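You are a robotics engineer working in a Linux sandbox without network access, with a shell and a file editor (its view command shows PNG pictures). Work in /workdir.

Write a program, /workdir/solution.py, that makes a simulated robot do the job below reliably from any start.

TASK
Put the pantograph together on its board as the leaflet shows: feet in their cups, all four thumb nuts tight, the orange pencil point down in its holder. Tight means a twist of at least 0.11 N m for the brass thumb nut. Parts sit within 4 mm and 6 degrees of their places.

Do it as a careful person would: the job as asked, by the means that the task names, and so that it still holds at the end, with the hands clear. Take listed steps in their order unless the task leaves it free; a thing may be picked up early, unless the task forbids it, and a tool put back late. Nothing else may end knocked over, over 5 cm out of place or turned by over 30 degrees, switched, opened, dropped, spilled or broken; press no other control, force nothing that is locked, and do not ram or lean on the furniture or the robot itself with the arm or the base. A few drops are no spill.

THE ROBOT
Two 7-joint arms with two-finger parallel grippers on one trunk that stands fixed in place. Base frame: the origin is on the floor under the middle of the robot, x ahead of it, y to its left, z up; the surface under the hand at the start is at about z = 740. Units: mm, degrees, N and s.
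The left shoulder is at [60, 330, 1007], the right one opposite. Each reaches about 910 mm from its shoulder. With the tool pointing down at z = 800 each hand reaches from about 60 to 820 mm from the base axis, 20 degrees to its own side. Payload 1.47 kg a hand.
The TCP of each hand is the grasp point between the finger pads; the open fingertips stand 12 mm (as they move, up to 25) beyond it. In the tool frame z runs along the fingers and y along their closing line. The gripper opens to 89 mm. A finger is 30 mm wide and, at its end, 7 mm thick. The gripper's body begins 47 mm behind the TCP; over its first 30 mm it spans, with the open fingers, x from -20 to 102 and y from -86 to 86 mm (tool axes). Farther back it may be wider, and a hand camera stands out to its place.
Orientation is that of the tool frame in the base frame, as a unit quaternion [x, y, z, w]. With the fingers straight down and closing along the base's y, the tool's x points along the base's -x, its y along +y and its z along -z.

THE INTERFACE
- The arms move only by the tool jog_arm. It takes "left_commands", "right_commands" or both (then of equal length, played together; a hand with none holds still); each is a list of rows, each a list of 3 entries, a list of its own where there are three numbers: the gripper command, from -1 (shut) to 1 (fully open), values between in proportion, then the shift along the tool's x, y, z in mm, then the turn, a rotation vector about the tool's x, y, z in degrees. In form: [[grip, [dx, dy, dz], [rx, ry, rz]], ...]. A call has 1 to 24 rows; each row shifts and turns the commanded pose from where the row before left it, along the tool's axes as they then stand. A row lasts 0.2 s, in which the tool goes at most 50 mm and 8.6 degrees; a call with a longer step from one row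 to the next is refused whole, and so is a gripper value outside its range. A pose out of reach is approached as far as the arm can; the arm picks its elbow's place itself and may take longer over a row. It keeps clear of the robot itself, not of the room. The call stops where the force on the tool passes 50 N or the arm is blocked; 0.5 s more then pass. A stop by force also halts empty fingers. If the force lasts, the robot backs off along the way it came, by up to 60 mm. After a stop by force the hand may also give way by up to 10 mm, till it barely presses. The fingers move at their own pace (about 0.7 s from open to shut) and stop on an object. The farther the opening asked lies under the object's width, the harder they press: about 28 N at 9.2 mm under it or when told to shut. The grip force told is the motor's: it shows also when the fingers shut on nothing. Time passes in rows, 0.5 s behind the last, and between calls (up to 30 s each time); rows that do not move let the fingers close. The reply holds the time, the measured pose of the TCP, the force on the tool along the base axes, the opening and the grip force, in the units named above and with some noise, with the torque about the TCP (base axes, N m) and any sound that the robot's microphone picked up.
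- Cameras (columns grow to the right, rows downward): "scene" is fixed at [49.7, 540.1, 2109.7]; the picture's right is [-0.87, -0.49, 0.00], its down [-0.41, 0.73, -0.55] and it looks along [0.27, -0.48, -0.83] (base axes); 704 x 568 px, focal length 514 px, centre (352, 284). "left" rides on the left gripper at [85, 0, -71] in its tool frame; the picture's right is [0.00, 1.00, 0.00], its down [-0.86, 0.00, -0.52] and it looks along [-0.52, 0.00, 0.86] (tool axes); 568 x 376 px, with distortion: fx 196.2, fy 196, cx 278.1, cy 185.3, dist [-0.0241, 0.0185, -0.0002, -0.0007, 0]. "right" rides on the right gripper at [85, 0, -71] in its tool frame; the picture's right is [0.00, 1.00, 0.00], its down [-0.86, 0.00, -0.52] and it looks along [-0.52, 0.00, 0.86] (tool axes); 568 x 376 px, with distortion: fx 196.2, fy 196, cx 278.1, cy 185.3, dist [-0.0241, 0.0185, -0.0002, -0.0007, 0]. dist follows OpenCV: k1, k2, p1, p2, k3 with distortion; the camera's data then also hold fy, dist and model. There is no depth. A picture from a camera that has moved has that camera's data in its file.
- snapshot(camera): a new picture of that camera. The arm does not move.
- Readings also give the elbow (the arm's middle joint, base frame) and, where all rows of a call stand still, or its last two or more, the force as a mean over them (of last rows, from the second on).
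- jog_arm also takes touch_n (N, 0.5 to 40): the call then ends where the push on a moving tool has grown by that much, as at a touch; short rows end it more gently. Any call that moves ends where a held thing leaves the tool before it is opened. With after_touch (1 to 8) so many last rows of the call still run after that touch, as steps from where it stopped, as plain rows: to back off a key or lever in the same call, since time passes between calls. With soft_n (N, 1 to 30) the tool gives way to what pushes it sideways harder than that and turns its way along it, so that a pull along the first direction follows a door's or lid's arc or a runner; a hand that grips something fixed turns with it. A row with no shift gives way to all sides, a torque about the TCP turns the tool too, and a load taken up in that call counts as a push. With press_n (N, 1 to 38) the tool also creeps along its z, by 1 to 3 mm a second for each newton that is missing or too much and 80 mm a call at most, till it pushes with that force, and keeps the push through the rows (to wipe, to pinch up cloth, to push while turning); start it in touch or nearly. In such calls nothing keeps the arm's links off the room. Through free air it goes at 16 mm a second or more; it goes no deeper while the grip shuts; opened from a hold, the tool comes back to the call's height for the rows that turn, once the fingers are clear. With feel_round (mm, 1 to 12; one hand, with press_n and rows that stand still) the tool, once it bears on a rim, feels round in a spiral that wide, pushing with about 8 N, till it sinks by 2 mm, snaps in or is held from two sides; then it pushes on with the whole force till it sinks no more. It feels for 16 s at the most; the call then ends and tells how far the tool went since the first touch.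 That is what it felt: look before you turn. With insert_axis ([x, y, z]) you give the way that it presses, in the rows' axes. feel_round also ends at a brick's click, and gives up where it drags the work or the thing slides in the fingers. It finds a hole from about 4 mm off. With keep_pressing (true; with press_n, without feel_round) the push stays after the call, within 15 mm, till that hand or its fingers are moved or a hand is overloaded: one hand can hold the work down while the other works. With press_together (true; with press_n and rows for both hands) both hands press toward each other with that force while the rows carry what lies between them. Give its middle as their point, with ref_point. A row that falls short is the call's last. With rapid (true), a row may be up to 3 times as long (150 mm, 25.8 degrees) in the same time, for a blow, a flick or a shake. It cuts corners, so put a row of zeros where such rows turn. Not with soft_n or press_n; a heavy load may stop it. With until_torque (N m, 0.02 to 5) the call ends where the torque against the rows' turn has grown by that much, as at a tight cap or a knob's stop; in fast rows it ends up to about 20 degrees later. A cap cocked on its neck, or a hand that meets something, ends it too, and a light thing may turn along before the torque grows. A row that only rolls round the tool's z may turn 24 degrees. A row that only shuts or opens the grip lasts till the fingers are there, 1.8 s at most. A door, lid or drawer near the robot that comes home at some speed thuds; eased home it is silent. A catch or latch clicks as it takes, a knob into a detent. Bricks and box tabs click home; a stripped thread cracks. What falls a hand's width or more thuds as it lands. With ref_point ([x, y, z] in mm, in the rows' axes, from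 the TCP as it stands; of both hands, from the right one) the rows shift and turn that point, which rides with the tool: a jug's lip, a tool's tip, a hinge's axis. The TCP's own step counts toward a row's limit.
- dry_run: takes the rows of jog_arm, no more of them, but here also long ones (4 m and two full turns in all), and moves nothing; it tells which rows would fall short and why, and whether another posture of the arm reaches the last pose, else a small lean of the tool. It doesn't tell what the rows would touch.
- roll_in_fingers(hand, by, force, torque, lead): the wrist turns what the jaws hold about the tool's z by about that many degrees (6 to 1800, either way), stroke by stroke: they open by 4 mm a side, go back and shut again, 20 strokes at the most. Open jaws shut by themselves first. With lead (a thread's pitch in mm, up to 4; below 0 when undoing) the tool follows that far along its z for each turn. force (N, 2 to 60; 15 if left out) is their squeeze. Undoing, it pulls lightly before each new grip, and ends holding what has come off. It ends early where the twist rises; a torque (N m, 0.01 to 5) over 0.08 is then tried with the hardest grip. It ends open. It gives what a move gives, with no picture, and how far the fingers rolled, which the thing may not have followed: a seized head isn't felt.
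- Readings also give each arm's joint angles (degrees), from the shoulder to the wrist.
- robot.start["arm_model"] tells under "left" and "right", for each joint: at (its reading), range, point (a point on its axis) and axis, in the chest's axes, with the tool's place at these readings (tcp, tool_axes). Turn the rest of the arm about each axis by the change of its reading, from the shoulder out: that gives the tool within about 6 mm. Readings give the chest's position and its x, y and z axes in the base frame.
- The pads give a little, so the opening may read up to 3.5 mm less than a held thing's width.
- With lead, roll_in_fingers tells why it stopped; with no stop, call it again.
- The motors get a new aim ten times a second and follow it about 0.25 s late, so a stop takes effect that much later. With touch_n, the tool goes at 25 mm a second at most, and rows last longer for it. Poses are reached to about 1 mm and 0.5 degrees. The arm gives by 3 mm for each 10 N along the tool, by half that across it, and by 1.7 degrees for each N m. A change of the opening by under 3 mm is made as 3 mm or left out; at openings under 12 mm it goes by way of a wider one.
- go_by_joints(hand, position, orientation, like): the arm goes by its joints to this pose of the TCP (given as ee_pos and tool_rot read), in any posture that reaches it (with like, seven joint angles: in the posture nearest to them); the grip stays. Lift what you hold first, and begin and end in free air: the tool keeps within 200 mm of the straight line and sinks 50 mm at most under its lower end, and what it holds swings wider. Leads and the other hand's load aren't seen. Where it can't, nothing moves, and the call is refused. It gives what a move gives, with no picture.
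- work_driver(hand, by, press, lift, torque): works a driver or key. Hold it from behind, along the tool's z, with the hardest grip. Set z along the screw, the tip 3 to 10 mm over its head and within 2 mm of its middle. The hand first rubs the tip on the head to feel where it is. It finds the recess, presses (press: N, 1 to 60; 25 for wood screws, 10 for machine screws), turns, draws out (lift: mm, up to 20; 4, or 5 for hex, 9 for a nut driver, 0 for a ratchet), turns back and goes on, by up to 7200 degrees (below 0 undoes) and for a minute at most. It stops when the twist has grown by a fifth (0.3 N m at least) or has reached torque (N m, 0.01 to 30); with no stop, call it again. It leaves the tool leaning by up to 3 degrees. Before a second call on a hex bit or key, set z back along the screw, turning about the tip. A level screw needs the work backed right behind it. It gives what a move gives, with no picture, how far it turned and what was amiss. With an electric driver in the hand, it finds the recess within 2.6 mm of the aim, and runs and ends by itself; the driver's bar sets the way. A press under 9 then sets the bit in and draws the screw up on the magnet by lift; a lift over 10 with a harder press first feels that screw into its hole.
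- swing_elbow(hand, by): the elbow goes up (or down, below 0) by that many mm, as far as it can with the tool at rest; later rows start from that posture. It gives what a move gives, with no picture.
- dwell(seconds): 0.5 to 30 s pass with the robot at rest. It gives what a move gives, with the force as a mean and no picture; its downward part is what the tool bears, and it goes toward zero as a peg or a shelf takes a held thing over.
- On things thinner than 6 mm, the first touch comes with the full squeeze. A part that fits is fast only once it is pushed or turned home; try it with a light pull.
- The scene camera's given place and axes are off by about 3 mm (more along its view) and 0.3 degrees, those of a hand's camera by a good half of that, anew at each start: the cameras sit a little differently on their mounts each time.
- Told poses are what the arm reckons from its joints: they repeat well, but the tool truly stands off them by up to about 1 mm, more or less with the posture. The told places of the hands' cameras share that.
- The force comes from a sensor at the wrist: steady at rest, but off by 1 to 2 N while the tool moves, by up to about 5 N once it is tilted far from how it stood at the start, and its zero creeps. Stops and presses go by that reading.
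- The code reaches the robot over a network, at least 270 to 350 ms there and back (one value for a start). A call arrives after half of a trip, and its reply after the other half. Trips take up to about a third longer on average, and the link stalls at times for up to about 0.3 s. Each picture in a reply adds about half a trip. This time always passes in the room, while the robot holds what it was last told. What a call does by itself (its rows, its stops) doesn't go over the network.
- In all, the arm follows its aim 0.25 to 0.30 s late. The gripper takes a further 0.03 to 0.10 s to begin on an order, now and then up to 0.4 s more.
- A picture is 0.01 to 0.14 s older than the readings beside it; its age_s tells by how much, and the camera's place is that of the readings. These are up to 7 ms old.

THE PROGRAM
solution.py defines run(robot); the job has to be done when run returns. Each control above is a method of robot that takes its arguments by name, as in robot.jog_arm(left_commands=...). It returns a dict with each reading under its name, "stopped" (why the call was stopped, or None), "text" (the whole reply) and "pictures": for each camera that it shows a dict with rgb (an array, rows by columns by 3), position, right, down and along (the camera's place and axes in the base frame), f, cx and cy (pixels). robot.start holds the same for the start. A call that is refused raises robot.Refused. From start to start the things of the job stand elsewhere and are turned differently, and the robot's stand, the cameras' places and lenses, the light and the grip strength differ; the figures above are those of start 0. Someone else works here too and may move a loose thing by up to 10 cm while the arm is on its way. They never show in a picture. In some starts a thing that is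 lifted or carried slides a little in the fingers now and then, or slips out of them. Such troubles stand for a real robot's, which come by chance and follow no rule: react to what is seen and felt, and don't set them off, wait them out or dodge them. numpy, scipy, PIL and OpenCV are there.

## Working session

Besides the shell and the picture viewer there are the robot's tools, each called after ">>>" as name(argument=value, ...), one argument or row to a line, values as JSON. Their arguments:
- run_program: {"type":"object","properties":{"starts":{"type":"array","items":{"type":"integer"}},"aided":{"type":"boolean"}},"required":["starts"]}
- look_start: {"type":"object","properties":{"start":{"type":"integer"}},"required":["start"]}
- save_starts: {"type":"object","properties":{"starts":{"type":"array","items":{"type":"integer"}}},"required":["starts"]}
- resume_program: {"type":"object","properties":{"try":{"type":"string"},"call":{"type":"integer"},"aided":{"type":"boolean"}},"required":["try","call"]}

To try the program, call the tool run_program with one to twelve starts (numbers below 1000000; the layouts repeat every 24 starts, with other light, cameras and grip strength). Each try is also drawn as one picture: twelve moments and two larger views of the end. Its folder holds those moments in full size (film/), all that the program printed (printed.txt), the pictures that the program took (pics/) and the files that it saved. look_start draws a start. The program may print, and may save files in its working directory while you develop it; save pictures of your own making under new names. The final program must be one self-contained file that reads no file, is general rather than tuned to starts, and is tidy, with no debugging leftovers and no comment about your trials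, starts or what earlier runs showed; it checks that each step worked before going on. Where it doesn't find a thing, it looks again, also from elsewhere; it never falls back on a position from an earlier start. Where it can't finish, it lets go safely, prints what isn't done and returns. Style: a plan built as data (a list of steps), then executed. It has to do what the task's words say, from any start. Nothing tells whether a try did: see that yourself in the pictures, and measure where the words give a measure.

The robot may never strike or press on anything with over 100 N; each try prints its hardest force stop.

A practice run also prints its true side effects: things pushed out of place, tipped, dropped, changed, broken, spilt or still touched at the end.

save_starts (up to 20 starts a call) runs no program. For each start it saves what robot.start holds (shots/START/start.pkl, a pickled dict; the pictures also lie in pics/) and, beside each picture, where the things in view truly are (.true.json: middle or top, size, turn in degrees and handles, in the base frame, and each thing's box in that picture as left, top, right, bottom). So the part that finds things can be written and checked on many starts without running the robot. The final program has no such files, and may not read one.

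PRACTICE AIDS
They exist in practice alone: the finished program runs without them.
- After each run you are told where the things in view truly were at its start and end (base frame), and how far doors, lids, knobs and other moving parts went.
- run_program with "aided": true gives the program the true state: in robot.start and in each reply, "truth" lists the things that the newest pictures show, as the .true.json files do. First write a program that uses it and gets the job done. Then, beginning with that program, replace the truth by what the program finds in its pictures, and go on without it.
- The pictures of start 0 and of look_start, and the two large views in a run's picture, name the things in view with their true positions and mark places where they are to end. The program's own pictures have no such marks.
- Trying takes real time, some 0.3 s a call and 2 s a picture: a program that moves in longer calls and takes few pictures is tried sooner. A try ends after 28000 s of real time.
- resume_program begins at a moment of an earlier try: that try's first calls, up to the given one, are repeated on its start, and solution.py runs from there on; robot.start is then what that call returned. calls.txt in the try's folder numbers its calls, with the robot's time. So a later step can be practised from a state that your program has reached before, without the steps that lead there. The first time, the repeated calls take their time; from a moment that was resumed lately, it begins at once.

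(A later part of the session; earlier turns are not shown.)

```bash
cd /workdir && wc -l src/*.py && cat src/10_base.py src/15_shapes.py
```

```text
  173 src/10_base.py
  136 src/15_shapes.py
  229 src/20_view.py
  198 src/30_find.py
  241 src/35_plan.py
  196 src/40_arm.py
  380 src/50_bench.py
   75 src/60_bars.py
  171 src/70_nuts.py
   32 src/80_pencil.py
   61 src/90_plan.py
 1892 total
"""Assembles a pantograph on its board with two arms and their hand cameras."""
import collections
import copy
import functools
import itertools
import math

import cv2
import numpy as np
from scipy.spatial.transform import Rotation

UP = np.array([0.0, 0.0, 1.0])
TABLE = 740.0
CHEST = np.array([0.0, 0.0, 1007.0])
SHOULDER = {"left": CHEST + [60.0, 330.0, 0.0], "right": CHEST + [60.0, -330.0, 0.0]}
MIDDLE = np.array([640.0, 0.0, TABLE])
CAMERA_IN_TOOL = np.array([85.0, 0.0, -71.0])
CAMERA_TILT = 31.15
EASY_REACH = 622.0
FULL_REACH = 638.0
SAFE_HEIGHT = 940.0
SIDE_LIMIT = 565.0


class Trouble(Exception):
    """A step did not work out."""


# ---------------------------------------------------------------- poses

def unit(v):
    v = np.asarray(v, float)
    return v / np.linalg.norm(v, axis=-1, keepdims=True)


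def wrap(angle):
    return (angle + 180.0) % 360.0 - 180.0


def bearing(v):
    return math.degrees(math.atan2(v[1], v[0]))


def heading(angle):
    return np.array([math.cos(math.radians(angle)), math.sin(math.radians(angle)), 0.0])


def turn(vector):
    return Rotation.from_rotvec(np.asarray(vector, float), degrees=True).as_matrix()


def turn_of(matrix):
    return Rotation.from_matrix(matrix).as_rotvec(degrees=True)


def attitude(azimuth, lean=0.0, roll=0.0):
    """Tool axes with the camera toward `azimuth` and the fingers leaning that way from straight down."""
    return Rotation.from_euler("ZYX", [azimuth, -lean, roll + 180.0], degrees=True).as_matrix()


def angles_of(matrix):
    azimuth, pitch, roll = Rotation.from_matrix(matrix).as_euler("ZYX", degrees=True)
    return np.array([azimuth, -pitch, wrap(roll - 180.0)])


class Pose:
    """A rigid placement, or an array of them; `a @ b` chains two and `a(points)` maps points."""

    def __init__(self, p=(0.0, 0.0, 0.0), R=None):
        self.p = np.array(p, float)
        self.R = np.eye(3) if R is None else np.array(R, float)

    def __call__(self, points):
        return np.asarray(points, float) @ self.R.swapaxes(-1, -2) + (self.p if self.p.ndim == 1 else self.p[..., None, :])

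    def __matmul__(self, other):
        return Pose((self.R @ other.p[..., None])[..., 0] + self.p, self.R @ other.R)

    def __getitem__(self, index):
        return Pose(self.p[index], self.R[index])

    def inverse(self):
        back = self.R.swapaxes(-1, -2)
        return Pose(-(back @ self.p[..., None])[..., 0], back)

    def shifted(self, shift):
        return Pose(self.p + shift, self.R)

    def raised(self, height):
        return self.shifted(UP * height)

    def turned(self, vector, about):
        Q = turn(vector)
        return Pose(about + Q @ (self.p - about), Q @ self.R)

    @property
    def yaw(self):
        return bearing(self.R[:, 0])

    @property
    def tilt(self):
        return math.degrees(math.acos(np.clip(self.R[2, 2], -1.0, 1.0)))


def stack(poses):
    return Pose([pose.p for pose in poses], [pose.R for pose in poses])


def spun(vector):
    return Pose(R=turn(vector))


def flat(x, y, z, yaw=0.0):
    return Pose((x, y, z), turn(UP * yaw))


def bent(pose, hinges, angles):
    """The pose as carried along by turns of an arm's joints; `hinges` holds a point and an axis for each."""
    for (point, axis), angle in reversed(list(zip(hinges, angles))):
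        pose = pose.turned(axis * angle, point)
    return pose


def dot(a, b):
    return np.sum(a * b, -1)


def posture(side, tool):
    """Shoulder-to-wrist distance and the three wrist angles of tool poses, with the elbow up."""
    axis = tool.R[..., 2]
    flange = tool.p - 247.0 * axis - SHOULDER[side]
    forearm = unit(flange)
    for _ in range(6):
        offset = unit(forearm - dot(forearm, axis)[..., None] * axis + 1e-6)
        wrist = flange - 76.0 * offset
        span = np.linalg.norm(wrist, axis=-1)
        corner = np.arccos(np.clip((351.2 ** 2 + span ** 2 - 297.7 ** 2) / (702.4 * span), -1.0, 1.0))
        slope = (np.arcsin(wrist[..., 2] / span) - corner - math.radians(12.75))[..., None]
        level = unit(wrist * [1.0, 1.0, 0.0])
        forearm = level * np.cos(slope) + UP * np.sin(slope)
    under = level * np.sin(slope) - UP * np.cos(slope)
    twist = np.degrees(np.arctan2(dot(axis, np.cross(forearm, under)), dot(axis, under)))
    bend = np.degrees(np.arccos(np.clip(dot(forearm, axis), -1.0, 1.0)))
    spin = np.degrees(np.arctan2(-dot(offset, tool.R[..., 1]), dot(offset, tool.R[..., 0])))
    return span, twist, bend, spin


def sideways(tool):
    """How far out to the side the wrist stands, where a wall may be."""
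    return abs(tool.p[..., 1] - 247.0 * tool.R[..., 1, 2])


def strain(side, tool):
    """0 for an easy tool pose, growing toward the arm's limits, infinite beyond them."""
    span, twist, bend, spin = posture(side, tool)
    possible = (260.0 < span) & (span < FULL_REACH) & (abs(twist) < 85.0) & (15.0 < bend) & (bend < 150.0) & (abs(spin) < 155.0)
    excess = np.maximum(0.0, [(span - 600.0) / 15.0, (25.0 - bend) / 6.0, (abs(spin) - 110.0) / 30.0, (abs(twist) - 45.0) / 20.0,
                              (sideways(tool) - 510.0) / 25.0])
    return np.where(possible & (sideways(tool) < SIDE_LIMIT), np.sum(excess ** 2, 0), np.inf)


def eased(side, tool, limit=EASY_REACH, least_bend=15.0):
    """The pose, drawn in or set more upright as far as the arm needs to keep clear of its limits."""
    inward = unit((SHOULDER[side] - tool.p) * [1.0, 1.0, 0.0])
    for _ in range(100):
        span, twist, bend, _ = posture(side, tool)
        if bend < least_bend or abs(twist) > 85.0:
            tool = Pose(tool.p, attitude(*(angles_of(tool.R) * [1.0, 0.95, 0.95])))
        elif span > limit or sideways(tool) > SIDE_LIMIT:
            tool = tool.shifted(inward * 4.0)
        else:
            break
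    return tool


# ---------------------------------------------------------------- shapes

def ring(radius, z, x=0.0, count=32):
    angle = np.arange(count) * 2 * np.pi / count
    return np.stack([x + radius * np.cos(angle), radius * np.sin(angle), np.full(count, float(z))], 1)


def lathe(*profile, x=0.0):
    return np.vstack([ring(radius, z, x) for radius, z in profile])


def box(xs, ys, zs):
    return np.array([[x, y, z] for x in xs for y in ys for z in zs], float)


def skin(spans, spacing):
    """Points all over the faces of a box."""
    points = box(*(np.linspace(low, high, math.ceil((high - low) / spacing) + 1) for low, high in spans))
    return points[np.any(np.isclose(points, np.min(spans, 1)) | np.isclose(points, np.max(spans, 1)), 1)]


def slab(half):
    """A bar's body: 20 wide, 6 thick, with rounded corners and bevelled edges."""
    corner = ring(1.0, 0.0)
    middles = np.sign(corner + [1e-6, 1e-6, 0.0]) * [half - 8.5, 1.5, 0.0]
    return np.vstack([middles + corner * r + UP * z for r, z in ((7.7, -3), (8.5, -2.2), (8.5, 2.2), (7.7, 3))])


class Piece:
    """A convex piece of a thing, or a round hole in it, and the tone that sets it off in a picture."""

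    def __init__(self, points, tone, hole=False):
        self.points, self.tone, self.hole = np.asarray(points, float), tone, hole
        self.low, self.high = self.points[:, 2].min(), self.points[:, 2].max()


def stud(x):
    return Piece(lathe((2.9, 3), (2.9, 20.2), (2.2, 21), x=x), "other")


def foot(x):
    return Piece(lathe((6.5, -3), (10, -13), (10, -16), (9, -17), x=x), "black")


def bore(x, radius=3.5, top=3.0):
    return Piece(ring(radius, top, x), "other", hole=True)


def cup(x, y, inner, outer):
    at = np.array([x, y, 0.0])
    return [Piece(lathe((outer, 0), (outer, 3)) + at, "black"),
            Piece(lathe((inner, 3), (inner, 0)) + at, "white", hole=True)]


class Kind:
    """What a thing looks like: pieces to fit it by, and further ones that only take up room."""

    def __init__(self, name, fitted, others=(), half=0.0):
        self.name, self.fitted, self.half, self.tone = name, list(fitted), half, fitted[0].tone
        self.solids = [piece for piece in self.fitted + list(others) if not piece.hole]
        self.corners = np.vstack([piece.points for piece in self.solids])
        self.points = np.vstack([skin(np.stack([piece.points.min(0), piece.points.max(0)], 1), 12.0) for piece in self.solids])


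PIVOT = np.array([-165.0, -62.0, 0.0])
RISING, FALLING = 110.0 * heading(48.0), 110.0 * heading(-48.0)
RED_JOINT, APEX = PIVOT + RISING, PIVOT + 2 * RISING
TRACER, BLUE_JOINT = RED_JOINT + FALLING, APEX + FALLING
BOARD_TOP, TRAY_TOP = TABLE + 12.0, TABLE + 9.0

RED = Kind("red bar", [Piece(slab(122), "red"), bore(-110), stud(0), stud(110), foot(0), foot(110)], half=122)
GREEN = Kind("green bar", [Piece(slab(67), "green"), stud(-55), stud(55), foot(55)],
             [Piece(lathe((4, -3), (4, -17), x=-55), "other")], 67)
BLUE = Kind("blue bar", [Piece(slab(122), "blue"), bore(-110), bore(0), Piece(lathe((9, 3), (9, 17), x=110), "black"),
                         Piece(lathe((9, -3), (9, -23), x=110), "black")], half=122)
YELLOW = Kind("yellow bar", [Piece(slab(67), "yellow"), bore(-55), bore(55)], half=67)
NUT = Kind("thumb nut", [Piece(lathe((11.5, 6), (12, 5.5), (12, -5.5), (11.5, -6)), "brass"),
                         Piece(lathe((7, -6), (7, -10)), "brass"), bore(0, 3.3, 6), bore(0, 3.3, -10)])
PENCIL = Kind("pencil", [Piece(lathe((5, 105), (5, 16)), "reddish")], [Piece(lathe((5, 16), (0.5, 0)), "other")])
HOLDER = Kind("pencil holder", [Piece(lathe((9, 0), (9, 40)), "black")])
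SHEET = Kind("board's plate", [Piece(box((-190, 190), (-125, 125), (-12, 0)), "white")])
BOARD = Kind("board", cup(*TRACER[:2], 4.6, 8.2) + cup(*APEX[:2], 10.6, 14.2) + cup(*BLUE_JOINT[:2], 10.6, 14.2)
             + [Piece(lathe((12, 0), (12, 14)) + PIVOT, "black"), Piece(lathe((3, 14), (3, 28), (2, 29)) + PIVOT, "black")],
             [SHEET.fitted[0]])
PLANK = Piece(box((-140, 140), (-90, 90), (-9, 0)), "wood")
SOCKET = Kind("pencil stand", [Piece(box((-11, 11), (49, 71), (0, 42)), "wood")])
STAND_TRAY = Kind("side board", [PLANK], SOCKET.solids)
RACK_TRAY = Kind("side board", [PLANK],
                 [Piece(box((x - 5, x + 5), (y - 17, y + 17), (0, 21)), "wood") for x, y in ((-72, 60), (72, 60), (-38, 0), (38, 0))]
                 + [Piece(lathe((3, 0), (3, 7)) + [x, -60, 0], "other") for x in (-90, -30, 30, 90)])


class Thing:
    """A thing of the job and where it was last seen."""

    def __init__(self, kind, pose=None):
        self.kind, self.pose = kind, pose


def finger_tip(opening):
    """How far the fingertips stand beyond the TCP at this opening."""
    return float(np.interp(opening, [0, 10, 24, 32, 50, 70, 89], [24.5, 25, 25.1, 24.7, 22.9, 19, 12.3]))


def finger_boxes(opening):
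    """Pad, backing and knuckle of the finger on the tool's +y side, each as its x, y and z spans."""
    y, tip = opening / 2.0, finger_tip(opening)
    return [((-15, 15), (y, y + 7), (tip - 40, tip)),
            ((-10, 10), (y + 7, y + 14), (tip - 40, tip - 10)),
            ((-15, 15), (y, y + 18), (-47, tip - 38))]


def hand_boxes(opening):
    """The whole hand as boxes in the tool frame: first the six of the fingers, then the rest."""
    y, tip = opening / 2.0, finger_tip(opening)
    one_side = finger_boxes(opening) + [((-9, 9), (y, min(y + 51, 89)), (-90, tip - 54))]
    return [(xs, (sign * ys[0], sign * ys[1])[::sign], zs) for xs, ys, zs in one_side for sign in (1, -1)] + [
        ((-24, 24), (-53, 53), (-80, -45)), ((-38, 38), (-53, 53), (-150, -80)), ((-45, 45), (-45, 57), (-290, -150)),
        ((-55, -20), (-18, 18), (-120, -78)), ((70, 113), (-22, 22), (-102, -62)), ((38, 88), (-10, 10), (-128, -88))]


@functools.lru_cache(None)
def hand_points(opening):
    """Points on the fingers, and points on the rest of the hand."""
    boxes = hand_boxes(opening)
    return np.vstack([skin(spans, 6.0) for spans in boxes[:6]]), np.vstack([skin(spans, 15.0) for spans in boxes[6:]])


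def inside(points, boxes, margin):
    """For each set of points, whether any of them lies in one of the boxes."""
    hit = np.zeros(points.shape[:-2], bool)
    for spans in np.array(boxes, float):
        hit |= np.all((points > spans[:, 0] - margin) & (points < spans[:, 1] + margin), -1).any(-1)
    return hit
```

```bash
cd /workdir && cat src/50_bench.py
```

```text
# ---------------------------------------------------------------- looking and handling

SURVEY = {"left": ((545, 420), (685, 400), (685, 130), (545, 110)),
          "right": ((535, -120), (685, -100), (695, -340), (535, -360))}
REST = {"left": Pose((550, 490, SAFE_HEIGHT), attitude(18, 5)), "right": Pose((550, -490, SAFE_HEIGHT), attitude(-18, 5))}
GAUGE_LOOKS = ((230, 80, 5), (230, 0, 0, 25), (230, -80, 5))
GAUGE_SLACK = (2, 2, 3, 0.25, 0.25, 0.25) + (0.12,) * 7
BAR_LOOKS = (((205, 75, 5), (195, 0, -5), (205, -75, 5)), ((230, -45, 0), (230, 10, 0, 15), (230, 55, 0)))
NUT_LOOKS = (((155, 105, 0), (155, 0, 0), (155, -105, 0)), ((175, -70, 0), (175, 15, 0, 15), (175, 70, 0)))
NUT_ON_GROUND, NUT_ON_BAR = TABLE + 15.0, TABLE + 43.0
RELAY_PRICE = 5.0


def levelled(pose, pitch_limit, roll_limit):
    """The pose without such small tilts as a resting thing does not have."""
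    yaw, pitch, roll = Rotation.from_matrix(pose.R).as_euler("ZYX", degrees=True)
    angles = [yaw, pitch * (abs(pitch) > pitch_limit), roll * (abs(roll) > roll_limit)]
    return Pose(pose.p, Rotation.from_euler("ZYX", angles, degrees=True).as_matrix())


def resting(pose, views, relief):
    """A nut's pose, set square on the ground where the pictures and the ground allow no other way to lie."""
    heights = relief.height(ring(12.0, 0.0) + pose.p, relief.top).clip(TABLE)
    for tilt, height in ((0.0, 10.0), (180.0, 6.0)):
        if abs(pose.tilt - tilt) < (25.0 if np.ptp(heights) < 1.0 else 9.0):
            ground = min(heights, key=lambda ground: abs(ground + height - pose.p[2]))
            if abs(ground + height - pose.p[2]) < 3.0:
                return fit(NUT, Pose((*pose.p[:2], ground + height), turn([tilt, 0, 0])), views, (2, 2, 0, 0, 0, 0))[0]
    return pose


class Hold:
    """A thing in a hand: the number of the grip, and the thing's pose in the tool's frame."""

    def __init__(self, arm, thing, number):
        self.arm, self.thing, self.number, self.grips = arm, thing, number, GRIPS[thing.kind]
        planned, held = self.grips.tools[number].inverse(), arm.tool.inverse() @ thing.pose
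        if thing.kind.half:
            axis = held.R[:, np.argmax(abs(planned.R[1]))]
            parallel = np.array([0.0, np.sign(axis[1]), 0.0])
        else:
            axis = held.R[:, 2]
            parallel = unit(axis * [1.0, 0.0, 1.0])
        centred = (held.p[0], planned.p[1], held.p[2])
        self.pose = Pose(centred, turn(np.degrees(np.cross(axis, parallel))) @ held.R)

    def tool_for(self, pose):
        return pose @ self.pose.inverse()

    def masked(self, views):
        return [view.without([Thing(self.thing.kind, view.tool @ self.pose)]) for view in views]

    def gauge(self, views):
        """Takes the thing's pose in the fingers anew from pictures, as it may have slid."""
        kind, held, views = self.thing.kind, self.pose, [view.from_tool() for view in views]
        slack = abs(held.R.T) @ np.array([[3.0, 0.3, 1.5], [0.2, 1.0, 0.1]] if kind.half else [[0.8, 0.4, 1.5], [0.0, 2.0, 0.0]]).T
        pose, support = fit(kind, held, views, slack.T.ravel(), (4, 3, 2, 1.5, 1.5))
        if support < 0.65:
            guesses = [held.shifted(-self.arm.tool.R[2] * [slid, 0, slid]) for slid in (0, 3, 6)]
            guesses += [held.shifted([slid, 0, 0]) for slid in (-8, 8)]
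            guesses += [held.turned([0, angle, 0], np.array([0, 0, 18.0])) for angle in (-8, 8)]
            other, better = best_fit(kind, guesses, views, slack.T.ravel() * (5.0 if kind.half else 1.5))
            if better > max(support + 0.1, 0.45):
                pose, support = other, better
        if kind is NUT:                             # it is too small for one camera to tell its distance
            pose = Pose(CAMERA_IN_TOOL + unit(pose.p - CAMERA_IN_TOOL) * np.linalg.norm(held.p - CAMERA_IN_TOOL), pose.R)
        if support > 0.35:
            self.pose = pose
        self.thing.pose = self.arm.tool @ self.pose
        if self.arm.opening < self.grips.widths[self.number] - 4.0 or kind.half and support < 0.35:
            raise Trouble(f"the {kind.name} is not in the fingers as it was")


class Bench:
    """The two arms, and what is known of the things on the table."""

    def __init__(self, robot):
        self.arms = {side: Arm(robot, side) for side in SHOULDER}
        self.parked, self.hold = set(), None
        self.backdrop = np.full(FIELD.shape[:2], TABLE + 140.0, np.float32)
        self.board, self.trays, self.nuts, self.fitted = Thing(BOARD), [], [], {}
        self.parts = {kind: Thing(kind) for kind in (RED, GREEN, BLUE, YELLOW, PENCIL)}
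        self.things, self.seated = {BOARD: self.board, **self.parts}, [self.board]
        self.chance = np.random.default_rng(0)

    def where(self, kind):
        return self.things[kind].pose

    def movables(self, *but):
        return [thing for thing in [*self.parts.values(), *self.nuts] if thing.pose and thing not in but]

    def relief(self, *but):
        return Relief([self.board] * bool(self.board.pose) + self.trays + self.movables(*but), self.backdrop)

    def seat(self, thing, pose):
        """Takes a thing as part of the pantograph from now on."""
        thing.pose = pose
        self.seated += [thing] * (thing not in self.seated)

    def park(self, side):
        if side not in self.parked:
            self.arms[side].travel(REST[side], self.relief())
            self.parked.add(side)

    def arm(self, side):
        """That arm, with the other one out of its way."""
        self.park("left" if side == "right" else "right")
        self.parked.discard(side)
        return self.arms[side]

    def nearer(self, point):
        """The hand to look at a point with: the one at work, unless the other is much nearer."""
        return min(SHOULDER, key=lambda side: np.linalg.norm(point - SHOULDER[side]) + 60.0 * (side in self.parked))

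    def look_from(self, side, point, stands):
        """Pictures of a point, one from each stand as `Arm.facing` takes it."""
        arm, relief, views = self.arm(side), self.relief(), []
        if arm.asked < 89.0:
            arm.grip(89.0)
        for stand in stands:
            tool = arm.facing(point, *stand)
            lack = 15.0 - relief.gap(stack([tool]), np.vstack(hand_points(89)), relief.wide)[0]
            arm.travel(eased(side, tool.raised(max(0.0, lack))), relief)
            views.append(arm.look())
        return views

    def sweep(self, side):
        """Pictures of that hand's half of the table."""
        self.park(side)
        arm, views = self.arm(side), []
        arm.grip(89.0)
        for x, y in SURVEY[side]:
            arm.jump(Pose((x, y, SAFE_HEIGHT + 5.0), attitude(0.0, CAMERA_TILT)))
            views.append(arm.look())
        return views

    def survey(self, doubt):
        """Finds the board, gauges each arm and its camera on it, and finds all the rest."""
        for side, arm in self.arms.items():
            arm.jump(REST[side])
            self.parked.add(side)
        pictures = {side: self.sweep(side) for side in SURVEY}
        views = pictures["left"] + pictures["right"]
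        board = find_board(BOARD, views)
        for side in ("right", "left"):
            if board is None:
                raise Trouble("the board is not to be seen")
            own = pictures[side] + self.look_from(side, board([-30, 0, 0]), GAUGE_LOOKS)
            board, share, errors = fit(BOARD, board, own, (3, 3, 0.3, 0, 0, 1), (6, 4, 3, 2, 1.5), GAUGE_SLACK)
            if share < 0.3:
                raise Trouble("the board is not where it seemed to be")
            self.arms[side].regauge(errors)
        self.board.pose, self.trays, self.backdrop = board, find_trays(views, board), find_backdrop(views, board)
        self.take_stock(views)

    def surveyed(self, look):
        return any(thing.pose for thing in self.parts.values())

    def take_stock(self, views):
        """Finds all that is not yet part of the pantograph."""
        for kind, thing in self.parts.items():
            if thing not in self.seated:
                thing.pose = find_pencil(views) if kind is PENCIL else find_bar(kind, views)
        self.nuts = [nut for nut in self.nuts if nut in self.fitted.values()]
        self.nuts += [Thing(NUT, Pose(spot)) for spot in self.nut_spots(views)]

    def review(self):
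        """Looks the whole table over again."""
        views = self.sweep("left") + self.sweep("right")
        found = find_board(self.whole(), views)
        if found and not self.board_shift(views):
            self.shift_board(found @ self.board.pose.inverse())
        self.take_stock(views)

    def whole(self):
        """The looks of the board with all that sits on it."""
        back = self.board.pose.inverse()
        pieces = [Piece((back @ thing.pose)(piece.points), piece.tone) for thing in self.seated for piece in thing.kind.solids]
        plain = [piece for piece in pieces if piece.tone not in ("other", "brass")]
        return Kind("pantograph", plain, [piece for piece in pieces if piece not in plain])

    def board_shift(self, views):
        """The move from where the board is thought to be to where pictures show it; None if they don't."""
        views = [view.without(self.movables(*self.seated)) for view in views]
        pose, share = fit(self.whole(), self.board.pose, views, (6, 6, 1.5, 0, 0, 1.5), (12, 8, 5, 3, 2, 1.5))
        return flat(*pose.p[:2], self.board.pose.p[2], pose.yaw) @ self.board.pose.inverse() if share > 0.35 else None

    def shift_board(self, shift):
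        for thing in self.seated:
            thing.pose = shift @ thing.pose

    def inspect(self, point, stands):
        """Pictures of a point on the board. The board slides easily, so its place is taken anew from them."""
        views = self.look_from(self.nearer(point), point, stands)
        shift = self.board_shift(views)
        note("inspect", shift and shift(point) - point, shift and shift.yaw)
        if shift and np.linalg.norm(shift(point) - point) > 1.2:
            self.shift_board(shift)
        return views

    def loose_nut(self, near, doubt):
        """A nut that is on no stud yet, the nearer to that point the better."""
        if all(nut in self.seated or not nut.pose for nut in self.nuts):
            self.review()
        loose = [nut for nut in self.nuts if nut.pose and nut not in self.seated]
        loose = loose[:4 - sum(thing.kind is NUT for thing in self.seated)]
        if not loose:
            raise Trouble("no loose nut is to be seen")
        return min(loose, key=lambda nut: np.linalg.norm(nut.pose.p - near) + 100.0 * doubt * self.chance.random())

    def for_nuts(self, views, z):
        """The pictures without the known things that may hide a nut at that height, or look like one."""
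        known = [thing for thing in self.movables() if z < NUT_ON_BAR or thing.kind not in (RED, GREEN, BLUE)]
        return [view.without(known + [Thing(SOCKET, self.trays[0].pose)]) for view in views]

    def nut_spots(self, views):
        """Places that look like a nut and are none of the known ones, clearest first."""
        support = Relief(self.seated, self.backdrop * (self.backdrop < TABLE + 20.0))        # the leaflet pictures nuts too
        known, spots = [nut.pose.p for nut in self.nuts if nut.pose], []
        found = [item for z in (NUT_ON_GROUND, NUT_ON_BAR) for item in brass_spots(self.for_nuts(views, z), z)]
        for _, spot in sorted(found, key=lambda item: -item[0]):
            borne = support.height(spot, support.easy) > spot[2] - 20.0
            if borne and all(np.linalg.norm((spot - other)[:2]) > 20.0 for other in known + spots):
                spots.append(spot)
        return spots

    def search(self, thing, views):
        """The thing's pose in these pictures, if they show it."""
        if thing.kind is PENCIL:
            return find_pencil(views)
        if thing.kind is not NUT:
            pose = find_bar(thing.kind, views)
            return pose and levelled(pose, 2.0, 10.0)
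        last, thing.pose = thing.pose.p, None
        spots = [spot for spot in self.nut_spots(views) if np.linalg.norm(spot - last) < 150.0]
        if not spots:
            return None
        spot = spots[np.argmin(np.linalg.norm(spots - last, axis=1) + 20.0 * np.arange(len(spots)))]
        if np.linalg.norm((spot - last)[:2]) > 45.0:
            return Pose(spot)
        views = self.for_nuts(views, spot[2])
        pose = find_nut(views, spot)
        return pose and resting(pose, views, self.relief())

    def locate(self, thing):
        """Finds a thing anew: where it was last seen, else anywhere on the table. Gives the close pictures."""
        for look in (0, 0, 1):
            if not thing.pose and thing.kind is not NUT:
                self.review()
            if thing.pose:
                middle = thing.pose(thing.kind.corners).mean(0)
                views = self.look_from(self.nearer(middle), middle, (NUT_LOOKS if thing.kind is NUT else BAR_LOOKS)[look])
                thing.pose = self.search(thing, views)
                if thing.pose and np.linalg.norm(thing.pose(thing.kind.corners).mean(0) - middle) < 30.0:
                    return views
        raise Trouble(f"the {thing.kind.name} is not to be found")

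    def reach(self, arm, thing, grip, opening, views, others):
        """Puts the open fingers round a thing, after a last look from close by in which `others` may hide it."""
        kind, tool = thing.kind, thing.pose @ grip
        arm.grip(opening)
        arm.travel(tool.shifted(40.0 * pad_way(tool)), self.relief())
        close = arm.look().without(others)
        if fit(kind, thing.pose, [close], (2, 2, 1, 1, 1, 1))[1] < 0.35:
            raise Trouble(f"the {kind.name} is no longer where it was")
        slack = (2, 2, 1, 0, 0.3, 1) if kind.half else (2, 2, 0.2, 0, 0, 0)
        thing.pose, _ = fit(kind, thing.pose, [close] * 2 + [view.without(others) for view in views], slack)
        tool = thing.pose @ grip
        arm.settle(tool.shifted(28.0 * pad_way(tool)), 0.5)
        if not arm.move(tool, 5.0, touch_n=4.0) and np.linalg.norm(arm.tool.p - tool.p) > 1.5:
            raise Trouble(f"something is in the way of the fingers at the {kind.name}")
        arm.settle(tool, 0.5, 1)

    def pick(self, thing, side, number, tool, views):
        """Takes a thing with that grip."""
        arm, grips = self.arm(side), GRIPS[thing.kind]
        thing.pose = tool @ grips.tools[number].inverse()
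        self.reach(arm, thing, grips.tools[number], grips.openings[number], views, self.movables(thing))
        hold = Hold(arm, thing, number)
        if not -3.0 < arm.grip(0.0) - grips.widths[number] < 2.0:
            raise Trouble(f"the fingers did not close on the {thing.kind.name} as they should")
        self.hold = hold
        if not arm.move(arm.aim.raised(grips.lift), 6.0):
            raise Trouble(f"the {thing.kind.name} did not come up: {arm.reply['stopped']}")
        hold.gauge([arm.look()])

    def carry(self, pose):
        hold = self.hold
        try:
            hold.arm.travel(hold.tool_for(pose), self.relief(hold.thing), [hold.pose(hold.thing.kind.points)])
        finally:
            hold.thing.pose = hold.arm.tool @ hold.pose

    def sight_over(self, pose, aside):
        """Two pictures with the held thing to either side of a pose, and with that thing left out of them."""
        views = []
        for way in (-1.0, 1.0):
            self.carry(pose.shifted(way * aside * self.hold.tool_for(pose).R[:, 1]))
            views.append(self.hold.arm.look())
        self.hold.gauge(views)
        return self.hold.masked(views)

    def let_go(self):
        hold, self.hold = self.hold, None
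        hold.thing.pose = hold.arm.tool @ hold.pose
        hold.arm.withdraw(hold.grips.openings[hold.number])

    def put_down(self, pose):
        hold, arm = self.hold, self.hold.arm
        self.carry(pose.raised(14.0))
        hold.gauge([arm.look()])
        arm.move(hold.tool_for(pose).raised(10.0))
        arm.move(hold.tool_for(pose).raised(-1.0), 1.5, touch_n=2.5)
        self.let_go()

    def coax(self, thing, doubt):
        """Pushes a thing that no hand can grip toward more open ground, with the shut fingertips."""
        relief = self.relief()
        side, start, shift = best_push(thing, relief, self.relief(thing), (1.0 + doubt) * self.chance.random(24))
        arm = self.arm(side)
        arm.grip(0.0)
        arm.travel(start.raised(30.0), relief)
        arm.settle(start.raised(20.0), 0.5, 1)
        if not arm.move(start.raised(-6.0), 2.0, touch_n=2.5):
            arm.move(arm.aim.raised(-1.5))
        note("coax", shift, side, start, arm.tool, arm.force)
        arm.move(arm.aim.shifted(shift), 3.0, touch_n=4.5)
        note("coax", arm.tool, arm.force)
        arm.move(arm.aim.shifted(30.0 * UP - 0.1 * shift), 10.0)
        thing.pose = thing.pose.shifted(shift / 2.0)

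    def fetch(self, thing, place, doubt):
        """Gets a thing into a hand so that it can be set in that place, putting it down for a new grip if need be.

        Gives the place, turned as the grip has it. The more `doubt`, the more the choice strays from the best grip.
        """
        grips = GRIPS[thing.kind]
        for _ in range(6):
            views = self.locate(thing)
            relief = self.relief(thing)
            picks, tools, wanted, ends = {}, {}, {}, {}
            for side in SHOULDER:
                picks[side], tools[side] = grips.costs(side, thing.pose, relief)
                wanted[side], ends[side] = grips.costs(side, place, relief)
                picks[side] += doubt * self.chance.random(len(grips.prices))
                wanted[side] += grips.prices + grips.preferences
            cost, side = min(((picks[side] + wanted[side]).min(), side) for side in SHOULDER)
            number, stop = (picks[side] + wanted[side]).argmin(), None
            if thing.kind is NUT and thing.pose.tilt > 0.1:
                cost = np.inf
            if cost > RELAY_PRICE:
                relay = grips.relay(relief, picks, wanted)
                if relay[0] + RELAY_PRICE < cost:
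                    cost, side, number, stop = relay
            if not np.isfinite(min(map(np.min, wanted.values()))):
                raise Trouble(f"no hand can bring the {thing.kind.name} to its place")
            if not np.isfinite(cost):
                self.coax(thing, doubt)
                continue
            self.pick(thing, side, number, tools[side][number], views)
            if stop is None:
                return ends[side][number] @ grips.tools[number].inverse()
            self.put_down(stop)
        raise Trouble(f"the {thing.kind.name} does not come to lie as it should")

    def recover(self):
        """Sets down whatever a hand holds, in a free place if it can, and lifts the hands clear."""
        hold = self.hold
        if hold and hold.arm.opening > 3.0:
            try:
                self.put_down(hold.grips.free_place(self.relief(hold.thing), hold.arm.side, hold.number))
            except Trouble:
                hold.arm.move(hold.arm.aim.raised(TABLE + 20.0 - hold.arm.aim.p[2]), 4.0, touch_n=3.0)
        if self.hold:
            self.let_go()
        for side, arm in self.arms.items():
            if side not in self.parked and arm.asked < 89.0 and not hold:
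                arm.withdraw(max(arm.asked, arm.opening + 12.0))
```

```bash
cd /workdir && cat src/60_bars.py src/90_plan.py
```

```text
# ---------------------------------------------------------------- the bars

def spanning(first, second, offset=0.0):
    """The pose of a level bar with two of its points over these; `offset` is their middle along it."""
    return Pose((first + second) / 2.0, turn(UP * bearing(second - first))) @ Pose([-offset, 0.0, 0.0])


def bar_place(kind, where):
    """Where a bar belongs, going by what it is to rest on; `where` gives the pose of a kind of thing."""
    if kind in (RED, GREEN):
        board = where(BOARD)
        return spanning(*board([PIVOT, APEX] if kind is RED else [TRACER, BLUE_JOINT])).raised(17.0)
    red, green = where(RED), where(GREEN)
    if kind is BLUE:
        return spanning(red([110, 0, 0]), green([55, 0, 0]), -55.0).raised(6.0)
    return spanning(green([-55, 0, 0]), red([0, 0, 0])).raised(6.0)


def misfit(kind, pose, place):
    """How far the worse end of a bar is from its place: sideways, and in height."""
    ends = box((12.0 - kind.half, kind.half - 12.0), (0,), (0,))
    way = -1 if kind is YELLOW and pose.R[:, 0] @ place.R[:, 0] < 0 else 1
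    miss = pose(ends)[::way] - place(ends)
    return np.linalg.norm(miss[:, :2], axis=1).max(), abs(miss[:, 2]).max()


def sighted(bench, thing, views):
    """Where these pictures show a thing whose place is known, with their own small error."""
    shown = [view.without(bench.movables(thing)) for view in views]
    pose, share = fit(thing.kind, thing.pose, shown, (1.5, 1.5, 1.5, 0, 0, 0.3), (3, 2, 1.5, 1.5))
    return pose if share > 0.4 else thing.pose


def turned_like(place, pose):
    """The place, end for end if the pose has it that way round."""
    return place @ spun(UP * 180.0 * (place.R[:, 0] @ pose.R[:, 0] < 0))


def seat_bar(bench, kind, doubt):
    thing, clear = bench.parts[kind], 3.0 + {RED: 15.0, GREEN: 3.0, BLUE: 18.0, YELLOW: 18.0}[kind]
    planned = bench.fetch(thing, bar_place(kind, bench.where), doubt)
    hold, arm = bench.hold, bench.hold.arm
    views = bench.sight_over(planned.raised(clear + 22.0), 30.0)
    place = turned_like(bar_place(kind, lambda other: sighted(bench, bench.things[other], views)), planned)
    arm.move(hold.tool_for(place).raised(clear + 22.0))
    for offset in search_pattern(place.R[:, 0], 1.3):
        tool = hold.tool_for(place).shifted(offset)
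        arm.settle(tool.raised(clear))
        left = arm.lower(tool.p[2] - 2.0) - tool.p[2]
        f = arm.force, arm.torque
        hold.gauge([arm.look()])
        note("seat", kind.name, offset, left, misfit(kind, thing.pose, place), arm.tool.p - tool.p, *f)
        if misfit(kind, thing.pose, place)[1] < min(4.0, clear - 3.6):
            return bench.let_go()
        arm.move(arm.aim.raised(clear + 4.0), 4.0)
    raise Trouble(f"the {kind.name} does not go down in its place")


def bar_seated(bench, kind, look):
    thing = bench.parts[kind]
    views = bench.inspect(bar_place(kind, bench.where).p, BAR_LOOKS[look])
    place = bar_place(kind, bench.where)
    board = sighted(bench, bench.board, views)
    above = [bench.parts[other] for other in (BLUE, YELLOW) if other is not kind] + bench.nuts
    guesses = [turned_like(place, thing.pose), thing.pose]
    pose, share = best_fit(kind, guesses, [view.without(above) for view in views], (3, 3, 3, 2, 3, 2))
    thing.pose = bench.board.pose @ board.inverse() @ pose
    aside, high = misfit(kind, thing.pose, place)
    note("check", kind.name, share, aside, high, place.inverse()(thing.pose(box((12.0 - kind.half, kind.half - 12.0), (0,), (0,)))).ravel(), board.p - bench.board.pose.p)
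    if share < 0.4 or aside > 3.5 or high > (2.0 if kind in (RED, GREEN) else 5.0):
        return False
    bench.seat(thing, flat(*thing.pose.p[:2], place.p[2], thing.pose.yaw))
    return True


# ---------------------------------------------------------------- the plan

Step = collections.namedtuple("Step", "words action check what")
STUDS = (("the red bar's middle stud", RED_JOINT, RED, 0.0), ("the red bar's end stud", APEX, RED, 110.0),
         ("the green bar's tracer stud", TRACER, GREEN, -55.0), ("the green bar's foot stud", BLUE_JOINT, GREEN, 55.0))
ATTEMPTS = 14
FIRST_STEP = Step("find the board and the parts", Bench.survey, Bench.surveyed, ())


def assembly_steps(board):
    """The leaflet's steps. The farthest nut comes last, when the frame is stiff enough for a leaning hand."""
    steps = [Step(f"set the {kind.name} in its place", seat_bar, bar_seated, (kind,)) for kind in (RED, GREEN, BLUE, YELLOW)]
    for words, _, *stud in sorted(STUDS, key=lambda stud: min(np.linalg.norm(board(stud[1]) - at) for at in SHOULDER.values())):
        steps += [Step(f"set a nut on {words}", start_nut, nut_on_stud, stud),
                  Step(f"tighten the nut on {words}", tighten_nut, nut_down, stud)]
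    return steps + [Step("set the pencil in its holder", seat_pencil, pencil_seated, ())]


def carry_out(robot, bench, step):
    """Tries a step until a look, or a second one from elsewhere, shows it done; gives what is wrong, if anything."""
    wrong = None
    for attempt in range(ATTEMPTS):
        try:
            if wrong:
                bench.recover()
            if attempt % 3 == 2 and bench.board.pose:
                bench.review()
            step.action(bench, *step.what, min(1.5 * attempt, 6.0))
            if any(step.check(bench, *step.what, look) for look in range(2)):
                return None
            wrong = "the pictures do not show it done"
        except (Trouble, robot.Refused) as trouble:
            wrong = str(trouble)
        note("RETRY", step.words, wrong)
    return wrong


def assemble(robot, bench):
    """Makes the plan and works through it; gives the report."""
    wrong = carry_out(robot, bench, FIRST_STEP)
    if wrong:
        return f"Could not {FIRST_STEP.words}: {wrong}. Nothing is put together."
    plan = assembly_steps(bench.board.pose)
    for number, step in enumerate(plan):
        wrong = carry_out(robot, bench, step)
        if wrong:
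            return f"Could not {step.words}: {wrong}. Not done: " + "; ".join(later.words for later in plan[number:]) + "."
    return "The pantograph is put together."


def run(robot):
    bench = Bench(robot)
    print(assemble(robot, bench))
    try:
        bench.recover()
        for side in SHOULDER:
            bench.park(side)
    except (Trouble, robot.Refused) as trouble:
        print(f"The hands are not at rest: {trouble}.")
```

```bash
cd /workdir && cat src/70_nuts.py src/80_pencil.py
```

```text
# ---------------------------------------------------------------- the nuts

PITCH, NUT_WIDTH = 1.0, 23.6
NUT_HOME, THREAD_START, STUD_TOUCH = 19.0, 25.0, 31.0
SNUG, TIGHT, ENOUGH = 0.09, 0.15, 0.2
GIVE = 0.25


def on_stud(bar, x, height):
    """The pose of a nut over the stud at `x`, that high above the middle of the bar."""
    return Pose(bar([x, 0.0, 0.0]) + UP * height)


def feel_stud(hold, place):
    """Touches the stud's top with the nut's collar, to learn how far along the line of sight the nut sits in the fingers.

    Tells whether the nut has gone onto the stud by itself.
    """
    arm, tool = hold.arm, hold.tool_for(place)
    arm.settle(tool.shifted(4.0 * tool.R[:, 1]).raised(STUD_TOUCH - THREAD_START + 7.0))
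    height = THREAD_START + arm.lower(tool.p[2] - 1.0) - tool.p[2]
    note("feel", height - STUD_TOUCH, arm.force, unit(place.p - tool(CAMERA_IN_TOOL)))
    if height > STUD_TOUCH + 6.5:
        raise Trouble("something is in the way over the stud")
    if height < THREAD_START + 1.5:
        return True
    sight, early = unit(place.p - tool(CAMERA_IN_TOOL)), height - STUD_TOUCH
    aside = sight * [1, 1, 0] * (early - np.clip(early, -0.8, 0.8)) / max(-sight[2], 0.5)
    hold.pose = hold.pose.shifted(tool.R.T @ (aside - early * UP))
    arm.move(arm.aim.raised(3.0))
    return False


def start_nut(bench, kind, x, doubt):
    if (kind, x) in bench.fitted and any(nut_on_stud(bench, kind, x, look) for look in range(2)):
        return
    bench.seated = [thing for thing in bench.seated if thing is not bench.fitted.get((kind, x))]
    place = on_stud(bench.where(kind), x, THREAD_START)
    thing = bench.fitted[kind, x] = bench.loose_nut(place.p, doubt)
    planned = bench.fetch(thing, place, doubt)
    hold = bench.hold
    shift = bench.board_shift(bench.sight_over(planned.raised(24.0), 26.0)) or Pose()
    note("shift", shift(place.p) - place.p)
    place = Pose(shift(place.p), planned.R)
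    hold.arm.move(hold.tool_for(place).raised(24.0))
    if not feel_stud(hold, place) and not hold.arm.insert(hold.tool_for(place), STUD_TOUCH - THREAD_START, 1.2):
        raise Trouble("the nut does not go onto its stud")
    bench.let_go()


def nut_on_stud(bench, kind, x, look, highest=THREAD_START + 3.0):
    """Whether pictures show the nut on its stud, no higher than that."""
    thing = bench.fitted[kind, x]
    views = bench.inspect(on_stud(bench.where(kind), x, NUT_HOME).p, NUT_LOOKS[look])
    views = [view.without([nut for nut in bench.nuts if nut is not thing]) for view in views]
    guesses = [on_stud(bench.where(kind), x, height) for height in (NUT_HOME, THREAD_START, STUD_TOUCH)]
    pose, share = best_fit(NUT, guesses, views, (2, 2, 3, 0, 0, 0))
    miss = pose.p - on_stud(bench.where(kind), x, 0.0).p
    note("nut_on_stud", kind.name, x, share, miss)
    if share < 0.35 or np.linalg.norm(miss[:2]) > 4.0 or not NUT_HOME - 2.5 < miss[2] < highest:
        return False
    bench.seat(thing, pose)
    return True


def nut_down(bench, kind, x, look):
    return nut_on_stud(bench, kind, x, look, NUT_HOME + 2.5)


def best_stroke(bench, thing, home, doubt):
    """The longest easy turn of a hand round a nut: the hand, the grip's number, the nut's first yaw and the angle."""
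    grips, relief, step = GRIPS[NUT], bench.relief(thing), 8.0
    among = np.flatnonzero(grips.tools.R[:, 2, 2] < -0.5)
    prices = grips.prices[among] + 5.0 * abs(grips.tools.R[among, 0, 2]) + (grips.tools[among].inverse().p[:, 0] / 6.0) ** 2
    prices += doubt * bench.chance.random(len(among))
    best = (np.inf,)
    for side in SHOULDER:
        yaws = bearing(home.p - SHOULDER[side]) + np.arange(144.0, -145.0, -step)
        tools = stack([flat(*home.p, yaw) for yaw in yaws])[:, None] @ grips.tools[among]
        worst = awkwardness(side, tools, grips.openings[among], relief, 24.0) + prices
        for count in range(1, len(yaws)):
            worst = np.maximum(worst[:-1], worst[1:])
            first, grip = np.unravel_index(worst.argmin(), worst.shape)
            best = min(best, (worst.min() + 700.0 / (count * step), side, among[grip], yaws[first], count * step))
    if not np.isfinite(best[0]) or best[-1] < 32.0:
        raise Trouble("no hand can turn the nut")
    return best[1:]


def screw_path(arm, held, angle, step):
    """Tool poses that turn the nut that far clockwise, following its thread."""
    return [arm.aim @ held @ flat(0.0, 0.0, -PITCH * part / 360.0, -part) @ held.inverse()
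            for part in np.linspace(0.0, angle, math.ceil(abs(angle) / step) + 1)[1:]]


def twist_on(arm, held):
    """The torque on the tool about the nut's axis."""
    return (arm.torque - np.cross(arm.tool.R @ held.p / 1000.0, arm.force))[2]


def idle_twist(arm, held):
    total = 0.0
    for _ in range(2):
        arm.rest()
        total += twist_on(arm, held)
    return total / 2.0


def draw_tight(arm, held, span, opening):
    """Turns the nut on in small steps while its twist grows, and lets go of it; gives the highest twist."""
    zero, highest = idle_twist(arm, held), 0.0
    arm.grip(0.0)
    for turned in np.arange(4.0, min(span, 60.0), 4.0):
        arm.follow(screw_path(arm, held, 4.0, 4.0))
        twist = twist_on(arm, held) - zero
        note("  twist", turned, twist, arm.force, arm.opening)
        highest = max(highest, twist)
        if twist > ENOUGH or twist < highest - 0.06 > SNUG or turned > 20.0 and highest < 0.06:
            break
    arm.grip(opening)
    return highest + zero - idle_twist(arm, held)


def stroke(arm, held, span, near_end, opening):
    """Turns the nut once by the span; gives whether it ran freely, and its side forces at the start and at the end."""
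    idle = arm.force
    if abs(arm.grip(0.0) - NUT_WIDTH) > 2.0:
        raise Trouble("the fingers did not close on the nut as they should")
    across = arm.tool.R[:, 1]
    early = across * (across @ (arm.force - idle))
    a = (arm.tool @ held).p; t = twist_on(arm, held)
    free = arm.follow(screw_path(arm, held, span, 4.0 if near_end else 8.0), until_torque=SNUG if near_end else ENOUGH)
    loaded = arm.force
    note("turn", arm.opening, a, (arm.tool @ held).p, early, twist_on(arm, held) - t, free, arm.joints.round())
    arm.grip(opening)
    return free, early * [1, 1, 0], (loaded - arm.force) * [1, 1, 0]


def tighten_nut(bench, kind, x, doubt):
    """Runs the nut down stroke by stroke. Side forces would walk the board away, so each stroke's path gives in to them."""
    if doubt:
        start_nut(bench, kind, x, doubt)
        if not nut_on_stud(bench, kind, x, 0):
            raise Trouble("the nut is not on its stud")
    thing, grips = bench.fitted[kind, x], GRIPS[NUT]
    home = Pose((*thing.pose.p[:2], bench.where(kind).p[2] + NUT_HOME))
    side, number, yaw, span = best_stroke(bench, thing, home, doubt)
    note("stroke", side, grips.tools[number].inverse(), yaw, span)
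    arm, held, opening = bench.arm(side), grips.tools[number].inverse(), grips.openings[number]
    high = thing.pose.p[2] - home.p[2]
    thing.pose = flat(*thing.pose.p, yaw)
    bench.reach(arm, thing, grips.tools[number], opening, bench.look_from(side, thing.pose.p, NUT_LOOKS[0][::2]), [])
    first, leverage = arm.tool.raised(-high), np.linalg.pinv(np.eye(3) - turn(-span * UP))
    left = high / PITCH * 360.0
    while left > -900.0:
        free, early, late = stroke(arm, held, span, left < span + 450.0, opening)
        note("  late", late, held.p, left)
        if free:
            first = first.shifted(GIVE * early)
            held = held.shifted(first.R.T @ leverage @ (GIVE * (late - early)))
        start = first.raised(max(left - span * free, 0.0) * PITCH / 360.0)
        left -= max(arm.swing_back(start, held), 15.0)
        if not free:
            twist = draw_tight(arm, held, span, opening)
            note("tight", twist, left)
            if twist > TIGHT:
                return arm.withdraw(opening)
            left -= arm.swing_back(start, held)
    raise Trouble("the nut does not get tight")


# ---------------------------------------------------------------- the pencil

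HOLDER_DEPTH = 40.0


def in_holder(blue):
    """The pencil's pose with its point on the board, in the blue bar's holder."""
    return Pose((*blue([110.0, 0.0, 0.0])[:2], BOARD_TOP))


def seat_pencil(bench, doubt):
    planned = bench.fetch(bench.parts[PENCIL], in_holder(bench.where(BLUE)), doubt)
    views = bench.sight_over(planned.raised(HOLDER_DEPTH + 14.0), 26.0)
    arm = bench.hold.arm
    tool = bench.hold.tool_for(Pose(in_holder(sighted(bench, bench.parts[BLUE], views)).p, planned.R))
    arm.move(tool.raised(HOLDER_DEPTH + 14.0))
    if not arm.insert(tool, HOLDER_DEPTH, 2.5):
        raise Trouble("the pencil does not go into its holder")
    bench.let_go()


def pencil_seated(bench, look):
    views = bench.inspect(in_holder(bench.where(BLUE))(70.0 * UP), BAR_LOOKS[look])
    thing, place = bench.parts[PENCIL], in_holder(bench.where(BLUE))
    holder = Thing(HOLDER, place)
    pose, share = best_fit(PENCIL, [place, place.raised(10.0)], [view.without([holder]) for view in views], (2, 2, 4, 2, 2, 0))
    note("pencil_seated", share, pose.p - place.p, pose)
    if share > 0.4:
        thing.pose = pose
    return share > 0.4 and np.linalg.norm(pose(20.0 * UP) - place(20.0 * UP)) < 4.0 and pose.tilt < 6.0
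```

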